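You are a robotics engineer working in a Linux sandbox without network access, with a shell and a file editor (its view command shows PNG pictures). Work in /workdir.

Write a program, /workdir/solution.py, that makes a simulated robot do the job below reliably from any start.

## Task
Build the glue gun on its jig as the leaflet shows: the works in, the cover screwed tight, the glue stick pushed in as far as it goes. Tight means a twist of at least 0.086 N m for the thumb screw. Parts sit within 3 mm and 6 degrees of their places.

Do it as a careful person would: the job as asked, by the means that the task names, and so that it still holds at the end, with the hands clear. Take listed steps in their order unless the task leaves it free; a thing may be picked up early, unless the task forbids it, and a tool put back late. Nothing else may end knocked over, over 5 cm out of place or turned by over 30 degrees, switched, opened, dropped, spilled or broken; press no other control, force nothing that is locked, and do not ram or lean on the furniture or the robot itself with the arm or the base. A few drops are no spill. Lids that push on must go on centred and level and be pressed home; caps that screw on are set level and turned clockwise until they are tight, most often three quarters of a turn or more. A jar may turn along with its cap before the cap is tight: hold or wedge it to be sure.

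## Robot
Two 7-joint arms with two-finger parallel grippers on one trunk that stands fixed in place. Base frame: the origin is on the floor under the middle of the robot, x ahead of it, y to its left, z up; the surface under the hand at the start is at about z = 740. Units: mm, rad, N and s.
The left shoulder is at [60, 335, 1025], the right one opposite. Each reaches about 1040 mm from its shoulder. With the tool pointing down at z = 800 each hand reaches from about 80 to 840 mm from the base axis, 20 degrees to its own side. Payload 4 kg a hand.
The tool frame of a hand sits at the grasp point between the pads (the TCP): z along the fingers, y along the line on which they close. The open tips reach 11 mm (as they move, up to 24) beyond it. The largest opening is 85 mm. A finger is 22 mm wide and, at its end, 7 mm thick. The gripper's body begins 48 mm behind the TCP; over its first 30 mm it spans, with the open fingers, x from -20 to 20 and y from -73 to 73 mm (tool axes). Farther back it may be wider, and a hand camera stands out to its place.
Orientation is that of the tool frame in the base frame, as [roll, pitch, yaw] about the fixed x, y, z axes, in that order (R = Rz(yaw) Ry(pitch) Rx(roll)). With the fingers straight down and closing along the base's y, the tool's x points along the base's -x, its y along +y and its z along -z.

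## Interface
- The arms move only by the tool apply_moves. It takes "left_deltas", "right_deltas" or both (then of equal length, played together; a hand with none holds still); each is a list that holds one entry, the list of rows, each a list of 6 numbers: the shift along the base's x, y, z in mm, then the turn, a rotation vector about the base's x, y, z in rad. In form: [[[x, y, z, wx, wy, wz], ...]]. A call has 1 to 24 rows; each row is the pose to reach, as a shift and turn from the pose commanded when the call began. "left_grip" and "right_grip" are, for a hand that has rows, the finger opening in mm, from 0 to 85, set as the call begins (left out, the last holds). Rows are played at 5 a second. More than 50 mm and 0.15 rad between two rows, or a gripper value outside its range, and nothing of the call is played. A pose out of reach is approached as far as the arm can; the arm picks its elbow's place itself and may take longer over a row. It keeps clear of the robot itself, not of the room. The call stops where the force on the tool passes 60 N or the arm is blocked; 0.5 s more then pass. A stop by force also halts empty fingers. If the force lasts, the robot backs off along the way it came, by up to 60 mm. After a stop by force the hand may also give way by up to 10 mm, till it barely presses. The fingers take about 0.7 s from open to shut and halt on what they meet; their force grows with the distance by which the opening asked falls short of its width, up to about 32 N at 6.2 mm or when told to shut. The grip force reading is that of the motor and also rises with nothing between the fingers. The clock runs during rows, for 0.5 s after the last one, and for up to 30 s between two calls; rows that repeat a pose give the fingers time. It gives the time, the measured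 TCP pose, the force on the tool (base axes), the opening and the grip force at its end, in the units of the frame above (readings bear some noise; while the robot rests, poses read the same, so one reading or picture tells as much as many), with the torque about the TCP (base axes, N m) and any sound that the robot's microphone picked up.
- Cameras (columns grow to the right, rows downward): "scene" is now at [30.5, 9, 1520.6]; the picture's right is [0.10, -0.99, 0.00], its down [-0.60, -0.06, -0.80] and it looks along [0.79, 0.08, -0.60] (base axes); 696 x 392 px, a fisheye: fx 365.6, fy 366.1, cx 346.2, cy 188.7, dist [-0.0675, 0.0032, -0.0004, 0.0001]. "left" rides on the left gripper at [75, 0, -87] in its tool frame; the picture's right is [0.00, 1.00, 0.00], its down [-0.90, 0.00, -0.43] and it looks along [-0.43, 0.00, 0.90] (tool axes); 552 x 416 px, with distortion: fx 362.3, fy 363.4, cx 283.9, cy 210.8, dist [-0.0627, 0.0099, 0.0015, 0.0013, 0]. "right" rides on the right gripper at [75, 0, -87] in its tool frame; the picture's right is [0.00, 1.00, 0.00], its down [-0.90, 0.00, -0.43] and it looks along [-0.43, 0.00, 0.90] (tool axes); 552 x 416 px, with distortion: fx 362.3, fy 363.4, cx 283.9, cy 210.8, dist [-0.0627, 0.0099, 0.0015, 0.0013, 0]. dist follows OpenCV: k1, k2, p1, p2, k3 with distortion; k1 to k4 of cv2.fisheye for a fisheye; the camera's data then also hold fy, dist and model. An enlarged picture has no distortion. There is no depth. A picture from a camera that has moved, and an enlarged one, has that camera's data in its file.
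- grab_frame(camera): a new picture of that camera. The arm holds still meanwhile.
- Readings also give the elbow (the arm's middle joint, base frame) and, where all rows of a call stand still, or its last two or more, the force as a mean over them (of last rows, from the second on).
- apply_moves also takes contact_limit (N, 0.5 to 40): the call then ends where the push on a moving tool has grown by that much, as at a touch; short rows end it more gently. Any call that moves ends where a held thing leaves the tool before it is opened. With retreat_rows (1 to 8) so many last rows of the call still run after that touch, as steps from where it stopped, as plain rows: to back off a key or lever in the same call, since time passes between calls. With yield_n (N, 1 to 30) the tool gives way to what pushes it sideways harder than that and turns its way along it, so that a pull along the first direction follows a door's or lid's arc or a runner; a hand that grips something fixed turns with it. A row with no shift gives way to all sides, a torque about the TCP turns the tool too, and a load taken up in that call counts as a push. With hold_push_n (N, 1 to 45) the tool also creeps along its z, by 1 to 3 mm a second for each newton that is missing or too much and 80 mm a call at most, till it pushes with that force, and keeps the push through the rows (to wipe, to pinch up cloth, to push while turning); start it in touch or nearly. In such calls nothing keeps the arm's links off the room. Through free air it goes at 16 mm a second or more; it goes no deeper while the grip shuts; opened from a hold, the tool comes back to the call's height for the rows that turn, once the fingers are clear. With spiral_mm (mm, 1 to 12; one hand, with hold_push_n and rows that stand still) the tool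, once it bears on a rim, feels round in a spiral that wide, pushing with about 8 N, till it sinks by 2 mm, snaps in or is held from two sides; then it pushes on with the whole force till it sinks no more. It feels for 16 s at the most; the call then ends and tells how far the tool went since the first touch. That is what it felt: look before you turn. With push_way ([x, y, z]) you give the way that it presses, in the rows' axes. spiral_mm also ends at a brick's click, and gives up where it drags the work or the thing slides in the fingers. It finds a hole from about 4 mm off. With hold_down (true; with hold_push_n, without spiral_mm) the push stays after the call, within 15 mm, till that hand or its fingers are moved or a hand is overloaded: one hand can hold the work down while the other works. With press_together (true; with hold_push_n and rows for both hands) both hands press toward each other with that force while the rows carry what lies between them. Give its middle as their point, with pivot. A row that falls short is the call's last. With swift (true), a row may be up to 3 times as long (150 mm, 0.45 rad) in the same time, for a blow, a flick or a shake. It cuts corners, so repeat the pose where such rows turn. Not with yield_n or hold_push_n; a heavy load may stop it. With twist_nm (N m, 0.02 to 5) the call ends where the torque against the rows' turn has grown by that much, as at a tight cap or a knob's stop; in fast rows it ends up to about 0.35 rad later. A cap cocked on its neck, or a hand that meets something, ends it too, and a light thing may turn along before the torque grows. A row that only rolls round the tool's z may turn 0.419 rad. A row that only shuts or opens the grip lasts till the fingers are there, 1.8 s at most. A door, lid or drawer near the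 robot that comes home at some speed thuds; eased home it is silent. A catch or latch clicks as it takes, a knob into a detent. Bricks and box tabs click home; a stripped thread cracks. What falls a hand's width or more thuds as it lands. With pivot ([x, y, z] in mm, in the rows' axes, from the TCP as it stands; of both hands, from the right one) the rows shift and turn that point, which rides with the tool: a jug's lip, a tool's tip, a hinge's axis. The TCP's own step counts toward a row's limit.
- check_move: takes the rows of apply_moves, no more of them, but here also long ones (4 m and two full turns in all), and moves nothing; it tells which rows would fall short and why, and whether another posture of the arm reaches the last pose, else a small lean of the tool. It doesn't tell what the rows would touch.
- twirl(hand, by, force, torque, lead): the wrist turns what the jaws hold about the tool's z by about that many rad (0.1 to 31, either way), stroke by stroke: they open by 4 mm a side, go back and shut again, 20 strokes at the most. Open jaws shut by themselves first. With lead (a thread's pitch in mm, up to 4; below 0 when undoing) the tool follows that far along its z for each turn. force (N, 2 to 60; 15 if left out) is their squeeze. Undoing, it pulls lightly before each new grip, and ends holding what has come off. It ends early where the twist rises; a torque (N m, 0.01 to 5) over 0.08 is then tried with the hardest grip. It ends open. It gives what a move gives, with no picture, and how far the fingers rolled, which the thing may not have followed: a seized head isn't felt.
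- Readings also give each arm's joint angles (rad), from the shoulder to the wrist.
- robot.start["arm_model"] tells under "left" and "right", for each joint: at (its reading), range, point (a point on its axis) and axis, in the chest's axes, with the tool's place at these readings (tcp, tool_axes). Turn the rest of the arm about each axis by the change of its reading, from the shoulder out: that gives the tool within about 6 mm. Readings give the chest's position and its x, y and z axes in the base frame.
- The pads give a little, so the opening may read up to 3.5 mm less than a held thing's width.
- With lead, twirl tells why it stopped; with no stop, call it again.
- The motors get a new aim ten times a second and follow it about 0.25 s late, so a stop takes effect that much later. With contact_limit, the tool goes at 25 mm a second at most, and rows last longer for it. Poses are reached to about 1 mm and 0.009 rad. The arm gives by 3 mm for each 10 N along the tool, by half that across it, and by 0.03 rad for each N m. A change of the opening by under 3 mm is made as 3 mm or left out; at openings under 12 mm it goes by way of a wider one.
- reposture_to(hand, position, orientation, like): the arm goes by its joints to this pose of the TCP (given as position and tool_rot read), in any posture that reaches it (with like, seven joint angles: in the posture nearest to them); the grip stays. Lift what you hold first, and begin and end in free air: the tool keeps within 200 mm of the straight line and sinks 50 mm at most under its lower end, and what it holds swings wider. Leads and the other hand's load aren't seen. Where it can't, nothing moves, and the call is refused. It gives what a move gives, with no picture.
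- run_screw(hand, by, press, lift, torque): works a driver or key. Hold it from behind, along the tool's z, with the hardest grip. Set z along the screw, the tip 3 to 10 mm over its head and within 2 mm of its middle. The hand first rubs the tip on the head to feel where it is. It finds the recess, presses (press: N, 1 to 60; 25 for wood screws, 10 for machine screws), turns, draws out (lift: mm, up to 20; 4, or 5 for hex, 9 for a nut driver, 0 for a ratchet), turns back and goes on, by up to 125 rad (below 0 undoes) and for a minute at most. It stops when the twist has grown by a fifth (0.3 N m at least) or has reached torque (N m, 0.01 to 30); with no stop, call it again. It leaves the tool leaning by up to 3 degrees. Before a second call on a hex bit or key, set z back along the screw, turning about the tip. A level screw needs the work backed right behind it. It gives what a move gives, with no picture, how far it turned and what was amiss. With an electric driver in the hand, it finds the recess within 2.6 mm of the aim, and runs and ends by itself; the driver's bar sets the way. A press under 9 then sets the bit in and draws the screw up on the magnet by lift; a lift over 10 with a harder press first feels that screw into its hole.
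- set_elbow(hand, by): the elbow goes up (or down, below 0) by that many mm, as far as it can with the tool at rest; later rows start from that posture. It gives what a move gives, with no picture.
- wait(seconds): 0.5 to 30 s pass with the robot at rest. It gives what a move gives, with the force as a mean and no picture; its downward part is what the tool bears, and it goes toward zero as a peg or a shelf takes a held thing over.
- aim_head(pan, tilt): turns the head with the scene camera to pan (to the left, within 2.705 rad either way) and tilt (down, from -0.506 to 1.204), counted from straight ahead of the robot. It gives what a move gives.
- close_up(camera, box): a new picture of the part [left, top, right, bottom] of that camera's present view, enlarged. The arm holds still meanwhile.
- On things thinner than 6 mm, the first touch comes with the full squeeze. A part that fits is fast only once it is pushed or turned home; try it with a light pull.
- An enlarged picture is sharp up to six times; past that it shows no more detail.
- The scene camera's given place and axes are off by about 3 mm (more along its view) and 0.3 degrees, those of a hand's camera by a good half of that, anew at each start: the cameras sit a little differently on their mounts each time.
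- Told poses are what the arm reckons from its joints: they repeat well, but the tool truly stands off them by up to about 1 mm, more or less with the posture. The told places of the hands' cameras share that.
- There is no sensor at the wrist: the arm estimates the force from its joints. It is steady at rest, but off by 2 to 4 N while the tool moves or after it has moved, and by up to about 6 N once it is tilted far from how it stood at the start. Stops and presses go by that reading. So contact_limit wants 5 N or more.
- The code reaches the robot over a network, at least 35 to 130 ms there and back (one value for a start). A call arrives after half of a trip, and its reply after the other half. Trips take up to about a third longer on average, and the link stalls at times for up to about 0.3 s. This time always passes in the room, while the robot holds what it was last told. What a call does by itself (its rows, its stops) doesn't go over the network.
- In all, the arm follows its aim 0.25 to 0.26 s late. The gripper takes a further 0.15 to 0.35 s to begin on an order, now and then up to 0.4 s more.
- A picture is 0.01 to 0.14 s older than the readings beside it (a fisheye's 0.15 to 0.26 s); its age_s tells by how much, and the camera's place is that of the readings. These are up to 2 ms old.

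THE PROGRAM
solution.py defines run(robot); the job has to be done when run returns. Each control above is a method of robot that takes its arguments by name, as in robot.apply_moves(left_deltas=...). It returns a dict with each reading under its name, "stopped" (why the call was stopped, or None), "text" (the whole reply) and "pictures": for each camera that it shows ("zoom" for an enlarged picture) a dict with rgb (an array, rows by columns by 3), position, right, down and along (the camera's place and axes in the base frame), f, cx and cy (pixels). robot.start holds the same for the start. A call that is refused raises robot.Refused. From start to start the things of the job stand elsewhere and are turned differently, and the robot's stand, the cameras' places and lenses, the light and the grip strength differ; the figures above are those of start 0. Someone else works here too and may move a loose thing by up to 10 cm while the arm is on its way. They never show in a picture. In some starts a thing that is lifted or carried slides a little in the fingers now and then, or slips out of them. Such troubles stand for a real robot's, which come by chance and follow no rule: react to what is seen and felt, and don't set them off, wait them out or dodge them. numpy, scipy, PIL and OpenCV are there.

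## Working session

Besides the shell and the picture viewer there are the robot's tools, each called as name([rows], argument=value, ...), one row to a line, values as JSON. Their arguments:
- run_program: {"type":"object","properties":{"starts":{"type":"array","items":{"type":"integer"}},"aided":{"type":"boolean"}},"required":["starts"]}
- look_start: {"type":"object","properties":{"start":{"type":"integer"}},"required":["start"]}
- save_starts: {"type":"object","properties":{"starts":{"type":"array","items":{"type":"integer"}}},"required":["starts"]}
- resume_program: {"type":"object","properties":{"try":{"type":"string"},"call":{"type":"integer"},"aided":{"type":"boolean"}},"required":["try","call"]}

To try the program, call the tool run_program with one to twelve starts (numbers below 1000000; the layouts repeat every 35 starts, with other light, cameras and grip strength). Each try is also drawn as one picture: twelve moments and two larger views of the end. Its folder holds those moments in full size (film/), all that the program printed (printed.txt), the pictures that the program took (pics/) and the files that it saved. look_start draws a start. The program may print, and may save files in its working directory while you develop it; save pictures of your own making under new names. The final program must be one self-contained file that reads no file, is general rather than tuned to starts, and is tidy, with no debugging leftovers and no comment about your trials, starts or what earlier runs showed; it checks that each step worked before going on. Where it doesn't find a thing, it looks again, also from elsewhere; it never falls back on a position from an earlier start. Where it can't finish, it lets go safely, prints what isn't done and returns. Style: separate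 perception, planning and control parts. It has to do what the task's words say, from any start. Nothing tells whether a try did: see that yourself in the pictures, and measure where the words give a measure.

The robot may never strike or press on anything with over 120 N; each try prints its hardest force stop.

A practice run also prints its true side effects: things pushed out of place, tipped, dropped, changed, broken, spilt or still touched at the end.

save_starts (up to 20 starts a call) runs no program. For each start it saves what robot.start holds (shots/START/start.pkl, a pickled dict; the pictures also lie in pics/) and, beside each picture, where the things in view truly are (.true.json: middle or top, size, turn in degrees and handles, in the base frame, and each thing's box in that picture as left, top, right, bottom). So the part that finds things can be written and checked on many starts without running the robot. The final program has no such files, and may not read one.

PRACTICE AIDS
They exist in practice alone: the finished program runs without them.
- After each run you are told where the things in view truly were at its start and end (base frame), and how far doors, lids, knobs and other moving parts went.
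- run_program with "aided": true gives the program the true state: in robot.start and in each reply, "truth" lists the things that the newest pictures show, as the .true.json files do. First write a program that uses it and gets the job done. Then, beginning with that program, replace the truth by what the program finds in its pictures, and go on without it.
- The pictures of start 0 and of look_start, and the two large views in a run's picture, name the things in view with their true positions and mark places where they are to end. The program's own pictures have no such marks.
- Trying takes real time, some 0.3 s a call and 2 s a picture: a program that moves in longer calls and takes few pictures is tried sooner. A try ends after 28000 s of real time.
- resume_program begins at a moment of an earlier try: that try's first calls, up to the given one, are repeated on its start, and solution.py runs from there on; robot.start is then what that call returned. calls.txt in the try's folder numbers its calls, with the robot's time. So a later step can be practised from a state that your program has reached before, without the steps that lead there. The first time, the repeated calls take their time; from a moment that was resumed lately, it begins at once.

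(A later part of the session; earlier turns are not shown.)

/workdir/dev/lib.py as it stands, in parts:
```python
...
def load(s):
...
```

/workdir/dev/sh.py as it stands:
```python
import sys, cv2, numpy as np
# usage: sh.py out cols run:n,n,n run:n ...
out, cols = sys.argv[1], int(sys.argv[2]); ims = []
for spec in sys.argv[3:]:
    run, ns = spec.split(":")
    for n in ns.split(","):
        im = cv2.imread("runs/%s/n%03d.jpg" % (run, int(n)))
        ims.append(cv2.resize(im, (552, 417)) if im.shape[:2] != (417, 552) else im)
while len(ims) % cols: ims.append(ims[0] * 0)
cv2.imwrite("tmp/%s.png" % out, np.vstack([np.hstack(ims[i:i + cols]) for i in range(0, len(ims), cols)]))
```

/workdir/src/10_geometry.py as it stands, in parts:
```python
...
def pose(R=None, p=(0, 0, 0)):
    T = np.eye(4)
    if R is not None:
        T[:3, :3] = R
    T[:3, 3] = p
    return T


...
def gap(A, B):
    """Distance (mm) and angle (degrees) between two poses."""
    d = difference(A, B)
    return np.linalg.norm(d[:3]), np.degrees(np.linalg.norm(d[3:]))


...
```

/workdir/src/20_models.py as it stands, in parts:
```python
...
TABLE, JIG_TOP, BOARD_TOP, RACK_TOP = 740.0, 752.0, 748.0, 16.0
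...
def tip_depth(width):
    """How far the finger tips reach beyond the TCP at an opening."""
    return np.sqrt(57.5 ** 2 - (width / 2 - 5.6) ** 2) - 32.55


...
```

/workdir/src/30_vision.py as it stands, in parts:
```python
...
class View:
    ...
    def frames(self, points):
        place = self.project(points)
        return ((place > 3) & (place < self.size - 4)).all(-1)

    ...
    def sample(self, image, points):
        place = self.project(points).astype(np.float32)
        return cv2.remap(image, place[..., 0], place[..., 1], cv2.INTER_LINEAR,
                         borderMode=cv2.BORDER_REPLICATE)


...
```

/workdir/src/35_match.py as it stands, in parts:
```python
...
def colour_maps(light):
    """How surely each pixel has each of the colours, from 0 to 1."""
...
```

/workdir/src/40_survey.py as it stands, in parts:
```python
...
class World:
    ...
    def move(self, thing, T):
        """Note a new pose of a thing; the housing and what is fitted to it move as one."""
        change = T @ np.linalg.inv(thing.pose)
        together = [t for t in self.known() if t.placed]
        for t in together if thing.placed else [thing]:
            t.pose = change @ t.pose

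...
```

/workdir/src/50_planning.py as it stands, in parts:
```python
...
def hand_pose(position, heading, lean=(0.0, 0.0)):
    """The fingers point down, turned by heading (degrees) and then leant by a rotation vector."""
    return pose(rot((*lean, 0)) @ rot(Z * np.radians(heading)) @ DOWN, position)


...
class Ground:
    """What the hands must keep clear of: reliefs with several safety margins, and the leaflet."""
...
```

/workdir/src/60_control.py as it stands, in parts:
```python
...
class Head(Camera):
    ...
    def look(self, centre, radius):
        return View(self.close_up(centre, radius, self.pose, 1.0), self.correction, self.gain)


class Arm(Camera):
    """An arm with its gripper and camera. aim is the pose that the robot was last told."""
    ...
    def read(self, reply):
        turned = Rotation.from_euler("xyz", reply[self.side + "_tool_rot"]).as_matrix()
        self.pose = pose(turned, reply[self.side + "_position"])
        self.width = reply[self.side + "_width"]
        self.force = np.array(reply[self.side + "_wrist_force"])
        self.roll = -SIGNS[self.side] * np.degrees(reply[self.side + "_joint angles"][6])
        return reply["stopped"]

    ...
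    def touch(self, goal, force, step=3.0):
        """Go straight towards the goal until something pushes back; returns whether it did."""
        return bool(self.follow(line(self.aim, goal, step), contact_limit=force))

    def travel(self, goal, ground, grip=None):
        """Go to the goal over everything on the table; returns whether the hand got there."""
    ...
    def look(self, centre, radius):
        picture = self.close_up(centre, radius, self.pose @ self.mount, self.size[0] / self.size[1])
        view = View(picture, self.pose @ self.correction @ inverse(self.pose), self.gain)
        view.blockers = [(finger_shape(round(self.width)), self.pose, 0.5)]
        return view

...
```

```bash
cd /workdir && cat > dev/r2.py <<'E'
exec(open('/workdir/dev/lib.py').read())
views,truth=load(0); w=views[0]
xs=np.arange(100,420,2.); ys=np.arange(-400,401,4.)
P=np.stack(np.meshgrid(xs,ys,TABLE),-1)[:,:,0]
m=colour_maps(w.sample(w.light,P))['table']*w.frames(P)
print([(int(x),round(float(v),1),round(float(f),1)) for x,v,f in zip(xs,m.mean(0),w.frames(P).mean(0))][::6])
E
OMP_NUM_THREADS=1 python dev/r2.py; cat dev/build.sh
```

```text
[(100, 0.0, 1.0), (112, 0.0, 1.0), (124, 0.0, 1.0), (136, 0.0, 1.0), (148, 0.0, 1.0), (160, 0.0, 1.0), (172, 0.0, 1.0), (184, 0.0, 1.0), (196, 0.0, 1.0), (208, 0.0, 1.0), (220, 0.0, 1.0), (232, 0.0, 1.0), (244, 0.0, 1.0), (256, 0.0, 1.0), (268, 0.3, 1.0), (280, 1.0, 1.0), (292, 1.0, 1.0), (304, 1.0, 1.0), (316, 1.0, 1.0), (328, 1.0, 1.0), (340, 1.0, 1.0), (352, 1.0, 1.0), (364, 1.0, 1.0), (376, 1.0, 1.0), (388, 1.0, 1.0), (400, 1.0, 1.0), (412, 1.0, 1.0)]
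#!/bin/bash
# usage: build.sh [extra files appended]
cd /workdir; cat src/*.py "$@" > solution.py; python -m py_compile solution.py && wc -l solution.py
```

```bash
cd /workdir && cat > dev/z1.py <<'E'


def run(robot):
    arm = Arm(robot, "left"); ground = Ground([], None)
    for heading, back in ((90, 0), (0, 0), (45, 0), (68, 0)):
        def at(x, depth): return hand_pose((x, 260, TABLE - depth + tip_depth(0)), heading)
        arm.travel(at(222, -40), ground, 0); out = []
        for depth in (3, 5, 7, 9, 12, 15, 19, 24, 30, 36):
            arm.move(at(222 if not out else x - 9, depth)); arm.touch(at(275, depth), 5, 1.5)
            x = arm.pose[0, 3]; out.append("%.1f:%.1f(%.0f)" % (TABLE + tip_depth(0) - arm.pose[2, 3], x, arm.force[0]))
            arm.move(at(x - 9, depth))
        print(heading, " ".join(out))
        arm.move(at(222, -40))
E
dev/build.sh dev/z1.py
```

```text
1985 solution.py
```

run_program(starts=[6])

```text
start 6: the program ran to its end; ended at 169 s after 141 calls; force stops 0; side effects: none; picture: runs/033_start6/film.png
truly, at the start (base frame, mm): heater middle [753.0, 282.0, 758.0], turned -90.0 degrees; red stick sleeve middle [641.0, 361.0, 758.0], turned -4.0 degrees; white feed carriage middle [702.0, 325.0, 758.0], turned 71.0 degrees; black stick guide middle [711.0, 253.0, 758.0], turned -26.0 degrees; glue gun trigger middle [511.0, 240.0, 748.0], turned 92.0 degrees; power switch middle [747.0, 389.0, 762.0], turned 112.0 degrees; pilot light module middle [774.0, 371.0, 761.0], turned -89.0 degrees; battery cell middle [623.0, 311.0, 757.0], turned -90.0 degrees; charging module middle [671.0, 369.0, 757.0], turned -98.0 degrees; glue gun cover middle [666.0, -179.0, 755.0], turned -90.0 degrees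; long glue stick middle [799.0, -175.0, 763.0], turned -90.0 degrees; thumb screw middle [741.0, -66.0, 748.0], turned -43.0 degrees; thumb screw middle [593.0, -145.0, 761.0], turned -90.0 degrees; thumb screw middle [504.0, -222.0, 748.0], turned -67.0 degrees; right gun parts board middle [688.0, -175.0, 752.0], turned -90.0 degrees; left gun parts board middle [678.0, 310.0, 748.0], turned -90.0 degrees
truly, at the end (base frame, mm): heater middle [753.0, 282.0, 758.0], turned -90.0 degrees; red stick sleeve middle [641.0, 361.0, 758.0], turned -4.0 degrees; white feed carriage middle [702.0, 325.0, 758.0], turned 71.0 degrees; black stick guide middle [711.0, 253.0, 758.0], turned -26.0 degrees; glue gun trigger middle [511.0, 240.0, 748.0], turned 92.0 degrees; power switch middle [747.0, 389.0, 762.0], turned 112.0 degrees; pilot light module middle [774.0, 371.0, 761.0], turned -89.0 degrees; battery cell middle [623.0, 311.0, 757.0], turned -90.0 degrees; charging module middle [671.0, 369.0, 757.0], turned -98.0 degrees; glue gun cover middle [666.0, -179.0, 755.0], turned -90.0 degrees; long glue stick middle [799.0, -175.0, 763.0], turned -90.0 degrees; thumb screw middle [741.0, -66.0, 748.0], turned -43.0 degrees; thumb screw middle [593.0, -145.0, 761.0], turned -90.0 degrees; thumb screw middle [504.0, -222.0, 748.0], turned -67.0 degrees; right gun parts board middle [688.0, -175.0, 752.0], turned -90.0 degrees; left gun parts board middle [678.0, 310.0, 748.0], turned -90.0 degrees
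90 -43.1:260.2(-1) 1.0:276.4(-2) 1.0:276.5(-1) 0.9:276.2(-1) 1.0:275.4(-1) 0.9:274.5(1) 0.9:273.4(1) 0.9:272.5(0) 0.9:272.3(-1) 0.8:272.4(-1)
0 -27.6:263.8(-1) 0.8:275.2(-1) 0.8:274.7(-1) 0.9:273.8(0) 0.8:274.2(-1) 0.7:274.1(-1) 0.8:272.5(-1) 0.8:272.4(-0) 0.8:272.4(-1) 0.9:271.4(-1)
45 -0.9:274.9(-2) 0.8:283.3(-2) 1.0:281.7(5) 0.8:280.1(-0) 1.1:277.9(-1) 0.9:276.4(-1) 0.9:276.7(-0) 0.7:275.6(-2) 0.8:275.4(-2) 0.8:275.4(-4)
68 -20.8:267.3(-2) 0.9:275.0(-2) 0.9:275.0(-1) 1.0:275.0(-1) 0.7:275.1(-1) 0.9:274.0(0) 0.9:274.0(-0) 0.9:272.1(-1) 1.0:271.9(-0) 1.0:271.9(-1)
```

```bash
cd /workdir && cat > dev/z1.py <<'E'


def run(robot):
    arm = Arm(robot, "right"); ground = Ground([], None)
    head = Head(robot); w = head.look(np.array([300, -400, TABLE]), 150)
    xs = np.arange(150, 400, 2.0); m = colour_maps(w.sample(w.light, np.stack(np.meshgrid(xs, np.arange(-420, -380, 4.), TABLE), -1)[:, :, 0]))["table"].mean(0)
    edge = xs[np.argmax(m > .5)]; print("edge", edge)
    for heading in (-90, 0, -45, -68):
        def at(x, depth): return hand_pose((x, -720, TABLE - depth + tip_depth(0)), heading)
        ok = arm.travel(at(edge - 45, -40), ground, 0); out = []; x = edge - 36
        for depth in (3, 5, 7, 9, 12, 15, 19, 24, 30, 36):
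            arm.move(at(x - 9, depth), 8)
            if gap(arm.pose, at(x - 9, depth))[0] > 3: out.append("blocked %s" % arm.pose[:3, 3]); break
            arm.touch(at(edge + 5, depth), 5, 1.5)
            x = arm.pose[0, 3]; out.append("%.1f:%.1f(%.0f)" % (TABLE + tip_depth(0) - arm.pose[2, 3], edge - x, arm.force[0]))
            arm.move(at(x - 9, depth))
        print(ok, heading, " ".join(out))
        arm.move(at(edge - 45, -40))
E
dev/build.sh dev/z1.py
```

```text
1990 solution.py
```

run_program(starts=[6])

```text
start 6: the program ran to its end; ended at 217 s after 139 calls; force stops 0; side effects: none; picture: runs/034_start6/film.png
truly, at the start (base frame, mm): heater middle [753.0, 282.0, 758.0], turned -90.0 degrees; red stick sleeve middle [641.0, 361.0, 758.0], turned -4.0 degrees; white feed carriage middle [702.0, 325.0, 758.0], turned 71.0 degrees; black stick guide middle [711.0, 253.0, 758.0], turned -26.0 degrees; glue gun trigger middle [511.0, 240.0, 748.0], turned 92.0 degrees; power switch middle [747.0, 389.0, 762.0], turned 112.0 degrees; pilot light module middle [774.0, 371.0, 761.0], turned -89.0 degrees; battery cell middle [623.0, 311.0, 757.0], turned -90.0 degrees; charging module middle [671.0, 369.0, 757.0], turned -98.0 degrees; glue gun cover middle [666.0, -179.0, 755.0], turned -90.0 degrees; long glue stick middle [799.0, -175.0, 763.0], turned -90.0 degrees; thumb screw middle [741.0, -66.0, 748.0], turned -43.0 degrees; thumb screw middle [593.0, -145.0, 761.0], turned -90.0 degrees; thumb screw middle [504.0, -222.0, 748.0], turned -67.0 degrees; right gun parts board middle [688.0, -175.0, 752.0], turned -90.0 degrees; left gun parts board middle [678.0, 310.0, 748.0], turned -90.0 degrees
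truly, at the end (base frame, mm): heater middle [753.0, 282.0, 758.0], turned -90.0 degrees; red stick sleeve middle [641.0, 361.0, 758.0], turned -4.0 degrees; white feed carriage middle [702.0, 325.0, 758.0], turned 71.0 degrees; black stick guide middle [711.0, 253.0, 758.0], turned -26.0 degrees; glue gun trigger middle [511.0, 240.0, 748.0], turned 92.0 degrees; power switch middle [747.0, 389.0, 762.0], turned 112.0 degrees; pilot light module middle [774.0, 371.0, 761.0], turned -89.0 degrees; battery cell middle [623.0, 311.0, 757.0], turned -90.0 degrees; charging module middle [671.0, 369.0, 757.0], turned -98.0 degrees; glue gun cover middle [666.0, -179.0, 755.0], turned -90.0 degrees; long glue stick middle [799.0, -175.0, 763.0], turned -90.0 degrees; thumb screw middle [741.0, -66.0, 748.0], turned -43.0 degrees; left gun parts board middle [678.0, 310.0, 748.0], turned -90.0 degrees; glue gun jig middle [678.0, 80.0, 750.0], turned -90.0 degrees; glue gun housing middle [673.0, 72.0, 765.0], turned -90.0 degrees
edge 272.0
True -90 3.1:-5.4(-2) 5.1:-4.6(-1) 6.9:-4.6(-1) 9.5:-5.2(-3) 11.6:-4.7(-2) 15.3:-5.1(-2) 18.8:-4.6(-3) 23.9:-4.9(-2) 29.5:-4.6(-2) 36.2:-4.9(-2)
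True 0 2.7:-5.2(-3) 5.0:-5.5(-1) 6.6:-5.1(-2) 9.2:-5.1(-2) 11.9:-4.8(-0) 15.1:-5.2(-2) 18.5:-5.5(-2) 23.4:-4.7(-1) 29.9:-5.0(-2) 35.6:-5.3(-2)
True -45 2.5:-5.1(-2) 5.3:-5.1(-2) 6.9:-5.2(-3) 8.9:-5.7(-1) 11.7:-4.9(-2) 14.9:-4.9(-2) 19.1:-4.6(-2) 24.2:-4.9(-2) 29.7:-5.2(-2) 35.8:-5.1(-1)
True -68 3.4:-5.0(-2) 4.6:-4.9(-2) 6.4:-5.2(-3) 9.1:-5.5(-2) 12.3:-5.5(-2) 14.7:-4.8(-1) 18.8:-4.8(-1) 23.5:-5.7(-3) 29.8:-5.3(-2) 35.6:-5.6(-2)
```

```bash
cd /workdir && sed -i 's/(x, -720,/(x, -420,/' dev/z1.py && dev/build.sh dev/z1.py
```

```text
1990 solution.py
```

run_program(starts=[6])

```text
start 6: the program ran to its end; ended at 21 s after 20 calls; force stops 0; side effects: none; picture: runs/035_start6/film.png
truly, at the start (base frame, mm): heater middle [753.0, 282.0, 758.0], turned -90.0 degrees; red stick sleeve middle [641.0, 361.0, 758.0], turned -4.0 degrees; white feed carriage middle [702.0, 325.0, 758.0], turned 71.0 degrees; black stick guide middle [711.0, 253.0, 758.0], turned -26.0 degrees; glue gun trigger middle [511.0, 240.0, 748.0], turned 92.0 degrees; power switch middle [747.0, 389.0, 762.0], turned 112.0 degrees; pilot light module middle [774.0, 371.0, 761.0], turned -89.0 degrees; battery cell middle [623.0, 311.0, 757.0], turned -90.0 degrees; charging module middle [671.0, 369.0, 757.0], turned -98.0 degrees; glue gun cover middle [666.0, -179.0, 755.0], turned -90.0 degrees; long glue stick middle [799.0, -175.0, 763.0], turned -90.0 degrees; thumb screw middle [741.0, -66.0, 748.0], turned -43.0 degrees; thumb screw middle [593.0, -145.0, 761.0], turned -90.0 degrees; thumb screw middle [504.0, -222.0, 748.0], turned -67.0 degrees; right gun parts board middle [688.0, -175.0, 752.0], turned -90.0 degrees; left gun parts board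 middle [678.0, 310.0, 748.0], turned -90.0 degrees
truly, at the end (base frame, mm): heater middle [753.0, 282.0, 758.0], turned -90.0 degrees; red stick sleeve middle [641.0, 361.0, 758.0], turned -4.0 degrees; white feed carriage middle [702.0, 325.0, 758.0], turned 71.0 degrees; black stick guide middle [711.0, 253.0, 758.0], turned -26.0 degrees; glue gun trigger middle [511.0, 240.0, 748.0], turned 92.0 degrees; power switch middle [747.0, 389.0, 762.0], turned 112.0 degrees; pilot light module middle [774.0, 371.0, 761.0], turned -89.0 degrees; battery cell middle [623.0, 311.0, 757.0], turned -90.0 degrees; charging module middle [671.0, 369.0, 757.0], turned -98.0 degrees; glue gun cover middle [666.0, -179.0, 755.0], turned -90.0 degrees; long glue stick middle [799.0, -175.0, 763.0], turned -90.0 degrees; thumb screw middle [741.0, -66.0, 748.0], turned -43.0 degrees; left gun parts board middle [678.0, 310.0, 748.0], turned -90.0 degrees; glue gun jig middle [678.0, 80.0, 750.0], turned -90.0 degrees; glue gun housing middle [673.0, 72.0, 765.0], turned -90.0 degrees
edge 272.0
False -90 blocked [ 240.1 -412.7  839.7]
False 0 blocked [ 234.7 -419.5  835.8]
False -45 blocked [ 232.2 -422.   835.2]
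False -68 blocked [ 231.7 -422.2  835.1]
```

```bash
cd /workdir && sed -i 's/(x, -420,/(x, 640,/; s/Arm(robot, "right")/Arm(robot, "left")/; s/(-90, 0, -45, -68)/(90, 180, 135, 112)/' dev/z1.py && dev/build.sh dev/z1.py
```

```text
1990 solution.py
```

run_program(starts=[6])

```text
start 6: the program ran to its end; ended at 212 s after 134 calls; force stops 0; side effects: none; picture: runs/036_start6/film.png
truly, at the start (base frame, mm): heater middle [753.0, 282.0, 758.0], turned -90.0 degrees; red stick sleeve middle [641.0, 361.0, 758.0], turned -4.0 degrees; white feed carriage middle [702.0, 325.0, 758.0], turned 71.0 degrees; black stick guide middle [711.0, 253.0, 758.0], turned -26.0 degrees; glue gun trigger middle [511.0, 240.0, 748.0], turned 92.0 degrees; power switch middle [747.0, 389.0, 762.0], turned 112.0 degrees; pilot light module middle [774.0, 371.0, 761.0], turned -89.0 degrees; battery cell middle [623.0, 311.0, 757.0], turned -90.0 degrees; charging module middle [671.0, 369.0, 757.0], turned -98.0 degrees; glue gun cover middle [666.0, -179.0, 755.0], turned -90.0 degrees; long glue stick middle [799.0, -175.0, 763.0], turned -90.0 degrees; thumb screw middle [741.0, -66.0, 748.0], turned -43.0 degrees; thumb screw middle [593.0, -145.0, 761.0], turned -90.0 degrees; thumb screw middle [504.0, -222.0, 748.0], turned -67.0 degrees; right gun parts board middle [688.0, -175.0, 752.0], turned -90.0 degrees; left gun parts board middle [678.0, 310.0, 748.0], turned -90.0 degrees
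truly, at the end (base frame, mm): heater middle [753.0, 282.0, 758.0], turned -90.0 degrees; red stick sleeve middle [641.0, 361.0, 758.0], turned -4.0 degrees; white feed carriage middle [702.0, 325.0, 758.0], turned 71.0 degrees; black stick guide middle [711.0, 253.0, 758.0], turned -26.0 degrees; glue gun trigger middle [511.0, 240.0, 748.0], turned 92.0 degrees; power switch middle [747.0, 389.0, 762.0], turned 112.0 degrees; pilot light module middle [774.0, 371.0, 761.0], turned -89.0 degrees; battery cell middle [623.0, 311.0, 757.0], turned -90.0 degrees; charging module middle [671.0, 369.0, 757.0], turned -98.0 degrees; glue gun cover middle [666.0, -179.0, 755.0], turned -90.0 degrees; long glue stick middle [799.0, -175.0, 763.0], turned -90.0 degrees; thumb screw middle [741.0, -66.0, 748.0], turned -43.0 degrees; thumb screw middle [593.0, -145.0, 761.0], turned -90.0 degrees; thumb screw middle [504.0, -222.0, 748.0], turned -67.0 degrees; right gun parts board middle [688.0, -175.0, 752.0], turned -90.0 degrees; glue gun housing middle [673.0, 72.0, 765.0], turned -90.0 degrees
edge 272.0
True 90 2.9:10.1(-3) 5.2:9.9(-2) 7.1:14.7(-2) 8.8:15.3(-2) 11.9:16.6(-1) 15.1:16.5(-2) 19.1:16.6(-2) 24.0:16.7(-3) 29.7:16.8(-3) 35.6:17.7(-3)
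True 180 2.7:15.0(-4) 5.4:15.1(-4) 6.9:15.3(-2) 8.7:15.0(-3) 11.8:15.1(-3) 14.9:15.2(-2) 18.7:15.2(-2) 24.0:15.1(-2) 29.5:15.2(-4) 36.1:15.2(-3)
True 135 2.6:15.9(-1) 5.0:16.1(-3) 6.5:16.2(-4) 8.8:16.8(-3) 11.9:17.7(-3) 14.8:17.4(-4) 18.6:17.7(-3) 24.0:17.7(-2) 29.7:18.0(-3) 36.0:18.3(-2)
True 112 2.5:13.6(-2) 5.2:13.8(-3) 6.8:13.9(-3) 9.0:17.1(-2) 11.7:18.1(-3) 15.0:18.3(-3) 18.4:18.2(-4) 23.9:18.3(-3) 30.0:18.4(-3) 35.9:19.0(-3)
```

```bash
cd /workdir
for s in 2 6 0; do echo "--- $s"; sed '/== the trigger/,$d' runs/032_start$s/log.txt | grep -E "False \(|FAILED|LAY|SHORT|!|stage|None|lower [2-9]|MISSING|held" | cut -c1-150 | awk '!/held/ || ($0 ~ /held/ && ($4 ~ /0\.[0-5]/ || $0 ~ /[ -][2-9]\.[0-9]* .*\]/))' ; done
```

```text
--- 2
  86 c62   held ((0.74 28.37) (0.79 29.03)) [-0.1 -0.6 -0.2  1.2  2.2 -1.3] n5
  90 c64   lower 2.28 xy [ 0.5 -0.6 -0.1 -0.1 -0. ] F [-3.6 -0.3  5.8]
  97 c67   lower 2.08 xy [ 0.2 -0.5 -0.2 -0.1  0.1] F [-2.9  0.7  4.7]
 105 c70   lower 2.08 xy [ 0.3 -0.5  0.1  0.  -0.1] F [-2.1  2.3  5.4]
 136 c91   lower 7.51 xy [ 0.1 -0.6 -0.   0.1 -0.2] F [-0.2  1.4  0.7]
 144 c94   lower 2.41 xy [ 0.6  0.1 -0.  -0.1 -0.2] F [-2.6  0.3  5.8]
 151 c97   lower 2.51 xy [ 0.5 -0.2 -0.  -0.   0.1] F [-0.5  0.3  6.6]
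 159 c102   lower 2.31 xy [ 0.9 -0.2 -0.1  0.  -0.3] F [-1.9  0.5  6.1]
 167 c105   lower 2.31 xy [ 0.5  0.1 -0.1  0.1 -0.1] F [-1.5  1.4  8.6]
 174 c108   lower 2.61 xy [ 0.5  0.2 -0.2 -0.3 -0.2] F [0.  0.9 7. ]
 181 c113   lower 2.54 xy [ 0.6 -0.1 -0.1  0.   0. ] F [-2.3  1.   7.2]
 188 c116   lower 2.54 xy [ 0.3 -0.2 -0.1  0.   0. ] F [-2.   0.8  8.3]
 196 c119   lower 2.54 xy [ 0.1 -0.5 -0.1 -0.2  0. ] F [-1.3  2.1  8.5]
 280 c168   measure guide False (0.65 0.17 False) at [689.8 -82.6 766.7] moved [0. 0. 0.] up (-0.00 0.00 -1.00) (n22 n23)
--- 6
  85 c65  plan heater None 0.4s
 187 c120   lower 5.29 xy [ 0.8 -0.3 -0.1 -0.2 -0.2] F [-1.4 -0.3  2.5]
--- 0
  32 c36 find_parts ((sleeve 81 [747. 289. 758.]) (heater 91 [778. 150. 758.]) (guide 81 [698. 170. 758.]) (carriage 36 [753. 231. 758.]) (pilot light
  71 c56   lower 7.04 xy [ 0.9 -0.2 -0.2  0.3  0.2] F [ 1.  -0.8  3.3]
  79 c59   lower 6.94 xy [-0.9 -0.5  0.1  0.1 -0. ] F [0.3 0.4 3. ]
  88 c62   lower 6.64 xy [ 0.5 -0.7 -0.1 -0.2  0. ] F [1.1 1.6 2.6]
  95 c67   lower 6.66 xy [ 0.2 -0.4 -0.1 -0.4  0. ] F [0.  0.5 1.9]
 103 c70   lower 5.96 xy [ 0.2  0.5 -0.2  0.  -0. ] F [ 0.3 -1.2  0.9]
 139 c90   TRAVEL SHORT left [ 35.   98.8  25.6  -9.1   9.  164.2] goal [740.7  46.7 824.7] [701.4 104.8  70.3   0.7] roll -79.41
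 139 c90  LAY DOWN 0.00
 147 c109 find_parts ((heater 95 [757. 111. 750.]) (guide 79 [698. 170. 758.]) (carriage 35 [753. 231. 758.]) (pilot light 33 [782. 288. 761.]) (switc
 170 c120  plan heater None 0.2s
 418 c257   measure pilot light False (0.69 0.24 False) at [720.2 -49.7 771. ] moved [0. 0. 0.] up (0.01 -0.00 1.00) (n37 n38)
 426 c275 find_parts ((pilot light 25 [725. -52. 769.]) (switch 92 [619. 319. 746.]) (trigger 114 [535. 192. 749.]) (charging module 85 [576. 304. 745
 470 c297   TRAVEL SHORT left [ -56.3  252.7   39.1   65.5  -31.6 -119.1] goal [696.7 -73.8 825.1] [615.3 -95.   48.9  70.5] roll -48.19
 470 c297  LAY DOWN 0.00
 481 c318 find_parts ((switch 81 [656. 115. 746.]) (trigger 114 [535. 192. 749.]) (charging module 86 [576. 304. 745.]) (cell 138 [516.  65. 749.]) (s
```

```bash
cd /workdir && sed -n '5,48p' runs/032_start0/log.txt | cut -c1-170; sed -n '/== the heater/,/== done the heater/p' runs/032_start6/log.txt | cut -c1-170; sed -n '/== the heater/,/lower/p' runs/032_start2/log.txt | cut -c1-170
```

```text
  32 c43 find_parts ((stick 59 [ 580. -224.  768.]))  ()
  32 c43 == done the survey of the table
  32 c43 == the sleeve
  51 c47   measure sleeve True (0.69 1.00 False) at [744.1 289.4 757.2] moved [-2.7  0.1 -0.8] up (-0.01 0.00 1.00) (n0 n1)
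  51 c47  plan sleeve (left 18 final 2.39 14 15) 0.6s
  63 c52  pick ((0.82 52.30) (0.61 0.11)) width 18.00
  67 c54   held ((0.75 34.92) (0.75 34.88)) [ 0.1 -0.6  0.1 -0.2 -1.3  0.1] n2
  67 c54   anchor housing (0.51 238.37) [ 3.8  1.9 -0.2] 
  71 c56   lower 7.04 xy [ 0.9 -0.2 -0.2  0.3  0.2] F [ 1.  -0.8  3.3]
  79 c59   lower 6.94 xy [-0.9 -0.5  0.1  0.1 -0. ] F [0.3 0.4 3. ]
  88 c62   lower 6.64 xy [ 0.5 -0.7 -0.1 -0.2  0. ] F [1.1 1.6 2.6]
  90 c65   held ((0.75 34.69) (0.75 34.85)) [ 0.1 -0.   0.   0.  -0.2 -0.1] n3
  90 c65   anchor housing (0.52 231.87) [ 0.2 -0.1  0.2] 
  95 c67   lower 6.66 xy [ 0.2 -0.4 -0.1 -0.4  0. ] F [0.  0.5 1.9]
 103 c70   lower 5.96 xy [ 0.2  0.5 -0.2  0.  -0. ] F [ 0.3 -1.2  0.9]
 111 c73   lower 1.46 xy [-0.4 -0.4 -0.1 -0.1  0. ] F [-0.8  1.1  7.3]
 121 c80   measure sleeve True (0.67 0.93 False) at [741.2   1.2 766.8] moved [-0.6 -0.1 -1.6] up (0.00 0.02 1.00) (n4 n5)
 121 c80   anchor housing (0.73 1176.85) [-1.3 -1.  -0.1] 
 121 c80   error sleeve ([ 0.2  0.5 -0. ] 0.51)
 121 c80 == done the sleeve
 121 c80 == the heater
 129 c84   measure heater True (0.73 0.68 False) at [777.  151.5 757.8] moved [-1.   1.2 -0.2] up (-0.00 0.01 1.00) (n6 n7)
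 129 c84  plan heater (left 20 final 6.83 24 24) 0.2s
 138 c89  pick ((0.82 106.51) (0.89 0.56)) width 20.10
 139 c90    ! apply_moves stopped in row 4 (left hand): the held thing left the tool; the commanded pose is now the measured one ()
 139 c90   TRAVEL SHORT left [ 35.   98.8  25.6  -9.1   9.  164.2] goal [740.7  46.7 824.7] [701.4 104.8  70.3   0.7] roll -79.41
 139 c90  LAY DOWN 0.00
 147 c109 find_parts ((heater 95 [757. 111. 750.]) (guide 79 [698. 170. 758.]) (carriage 35 [753. 231. 758.]) (pilot light 33 [782. 288. 761.]) (switch 89 [619. 319. 746.
 147 c116 find_parts ((stick 61 [ 580. -224.  768.]))  ()
 170 c120   measure heater True (0.67 0.84 False) at [756.7 112.4 749.2] moved [-0.6  1.4 -0.8] up (0.00 0.07 1.00) (n8 n9)
 170 c120  plan heater None 0.2s
 182 c125   measure heater True (0.65 0.69 False) at [756.6 112.1 750.1] moved [-0.2 -0.2  0.8] up (-0.00 -0.00 1.00) (n10 n11)
 182 c125  plan heater (left 20 final 10.18 19 19) 0.0s
 193 c130  pick ((0.67 70.68) (0.85 0.34)) width 20.10
 197 c132   held ((0.78 66.54) (0.78 67.24)) [-0.7 -0.   0.   0.  -0.  -0.1] n12
 197 c132   anchor housing (0.67 259.62) [-0.2 -0.4  0.3] 
 201 c134   lower -0.52 xy [ 0.6 -0.5 -0.2  0.   0. ] F [-0.1 -0.3  5.7]
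 211 c141   measure heater True (0.69 0.68 False) at [740.8  49.6 767.2] moved [0.1 0.4 0.8] up (0.00 -0.09 1.00) (n13 n14)
 211 c141   anchor housing (0.70 414.19) [ 0.1  0.2 -0.3] 
 211 c141   error heater ([ 0.2 -0.4  0.3] 5.02)
 211 c141  plan heater (left 20 final 12.93 35 35) 0.0s
 223 c147  pick ((0.67 75.59) (1.03 0.46)) width 20.10
 225 c149   held ((0.77 73.95) (0.79 77.25)) [ 0.5  0.1  0.2 -0.2  0.9  0. ] n15
 225 c149   anchor housing (0.66 538.13) [-0.6 -0.1 -0.2] 
  78 c61 == the heater
  85 c65   measure heater True (0.53 0.73 True) at [753.2 281.9 757.6] moved [-3.1 -1.3 -0.4] up (-0.01 -0.51 0.86) (n5 n6)
  85 c65  plan heater None 0.4s
  94 c69   measure heater True (0.53 0.75 True) at [753.4 282.  757.6] moved [0.2 0.  0. ] up (0.01 -0.00 1.00) (n7 n8)
  94 c69  plan heater (left 20 final 3.62 10 10) 0.1s
 104 c74  pick ((0.73 87.28) (0.45 0.50)) width 19.90
 106 c76   held ((0.74 66.66) (0.73 66.26)) [ 0.5  0.4  0.3 -0.1 -0.1 -0. ] n9
 106 c76   anchor housing (0.70 269.90) [ 0.1  0.2 -0. ] 
 110 c78   lower -0.19 xy [ 0.5 -0.   0.  -0.  -0.1] F [-1.  -0.9  3.6]
 120 c85   measure heater True (0.66 0.72 False) at [740.5 148.7 767. ] moved [-0.3 -0.3  0.3] up (0.00 0.00 1.00) (n10 n11)
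 120 c85   anchor housing (0.67 416.22) [-0.2  0.   0.1] 
 120 c85   error heater ([ 0.4 -0.3  0. ] 0.18)
 120 c85 == done the heater
 205 c126 == the heater
 212 c130   measure heater True (0.77 0.76 False) at [688.8 196.4 758.6] moved [0.8 1.  0.6] up (0.00 -0.02 1.00) (n14 n15)
 212 c130  plan heater (left 20 final 2.55 5 5) 0.2s
 227 c136  pick ((0.78 97.75) (0.38 0.44)) width 19.90
 229 c138   held ((0.65 63.93) (0.69 69.91)) [ 1.2 -0.7  0.6 -0.   0.7  0.4] n16
 229 c138   anchor housing (0.75 315.26) [-0.4 -0.5 -0.1] 
 233 c140   lower 0.58 xy [ 0.7  0.6  0.1 -0.   0.2] F [-1.  -2.1  1.1]
```

```bash
cd /workdir && head -3 runs/032_start0/log.txt; sed -n '/== the sleeve/,/== done the sleeve/p' runs/032_start2/log.txt | grep -v lower | cut -c1-150; python dev/sh.py a 3 032_start0:2,4,13 032_start2:5,9,22
```

```text
   0 c0 == the survey of the table
   8 c7 calibrate left 0.76 [ 2.2 -1.4 -4.6  0.1 -0.   0.1] [0.7 0.8 0.8]
  13 c12 calibrate right 0.80 [-0.4  1.5  3.   0.  -0.   0.1] [0.5 0.5 0.4]
  31 c35 == the sleeve
  48 c39   measure sleeve True (0.72 0.99 False) at [747.  295.7 750.5] moved [0.5 0.5 1.5] up (-0.00 -0.00 1.00) (n0 n1)
  48 c39  plan sleeve (left 18 final 1.66 10 10) 0.6s
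  58 c44  pick ((0.84 54.34) (0.23 0.32)) width 17.90
  60 c46   held ((0.83 27.20) (0.83 27.10)) [ 0.1 -0.2  0.   0.1  0.2  0. ] n2
  60 c46   anchor housing (0.76 506.89) [-0.3  0.3 -0. ] 
  73 c55   measure sleeve True (0.61 0.95 True) at [690.2  -2.  768.3] moved [ 0.3 -1.   1.3] up (0.06 -0.08 0.99) (n3 n4)
  73 c55   anchor housing (0.57 809.35) [ 0.3  0.1 -0.1] 
  73 c55   error sleeve ([ 0.1 -1.4  1.4] 5.96)
  73 c55  plan sleeve (left 18 final 1.86 6 10) 0.1s
  84 c60  pick ((0.74 44.58) (0.52 1.10)) width 17.90
  86 c62   held ((0.74 28.37) (0.79 29.03)) [-0.1 -0.6 -0.2  1.2  2.2 -1.3] n5
  86 c62   anchor housing (0.76 511.30) [-0.2 -0.   0.2] 
 107 c73   held ((0.83 28.62) (0.86 29.52)) [-0.4  0.2 -0.2  0.9  1.6 -0.2] n6
 107 c73   anchor housing (0.76 534.80) [-0.1  0.3  0.2] 
 120 c82   measure sleeve True (0.62 0.99 False) at [689.8  -1.  768.8] moved [-0.  -0.2  0.4] up (-0.02 0.04 1.00) (n7 n8)
 120 c82   anchor housing (0.63 1009.85) [ 0.2 -0.2 -0.1] 
 120 c82   error sleeve ([ 0.1 -0.5  3.1] 0.12)
 120 c82  plan sleeve (left 18 final 1.55 4 5) 0.1s
 130 c87  pick ((0.66 36.31) (1.11 1.13)) width 17.90
 132 c89   held ((0.79 30.02) (0.86 29.84)) [ 0.5 -0.5  0.2  0.1 -1.9 -0.4] n9
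 132 c89   anchor housing (0.76 531.04) [ 0.2  0.1 -0. ] 
 155 c100   held ((0.80 24.29) (0.87 29.39)) [-0.6  0.3 -0.  -0.1 -0.6  0. ] n10
 155 c100   anchor housing (0.63 377.26) [-0.7 -0.3  0.3] 
 177 c111   held ((0.80 25.75) (0.87 29.28)) [ 0.1 -0.1  0.  -0.  -0.6 -0. ] n11
 177 c111   anchor housing (0.76 511.82) [ 0.1  0.  -0.6] 
 205 c126   measure sleeve True (0.72 0.97 False) at [688.9  -0.9 767.8] moved [-0.7  0.2 -1.7] up (0.04 0.04 1.00) (n12 n13)
 205 c126   anchor housing (0.66 918.70) [ 0.  -0.3  0.1] 
 205 c126   error sleeve ([-0.5 -0.1  0. ] 0.01)
 205 c126 == done the sleeve
```

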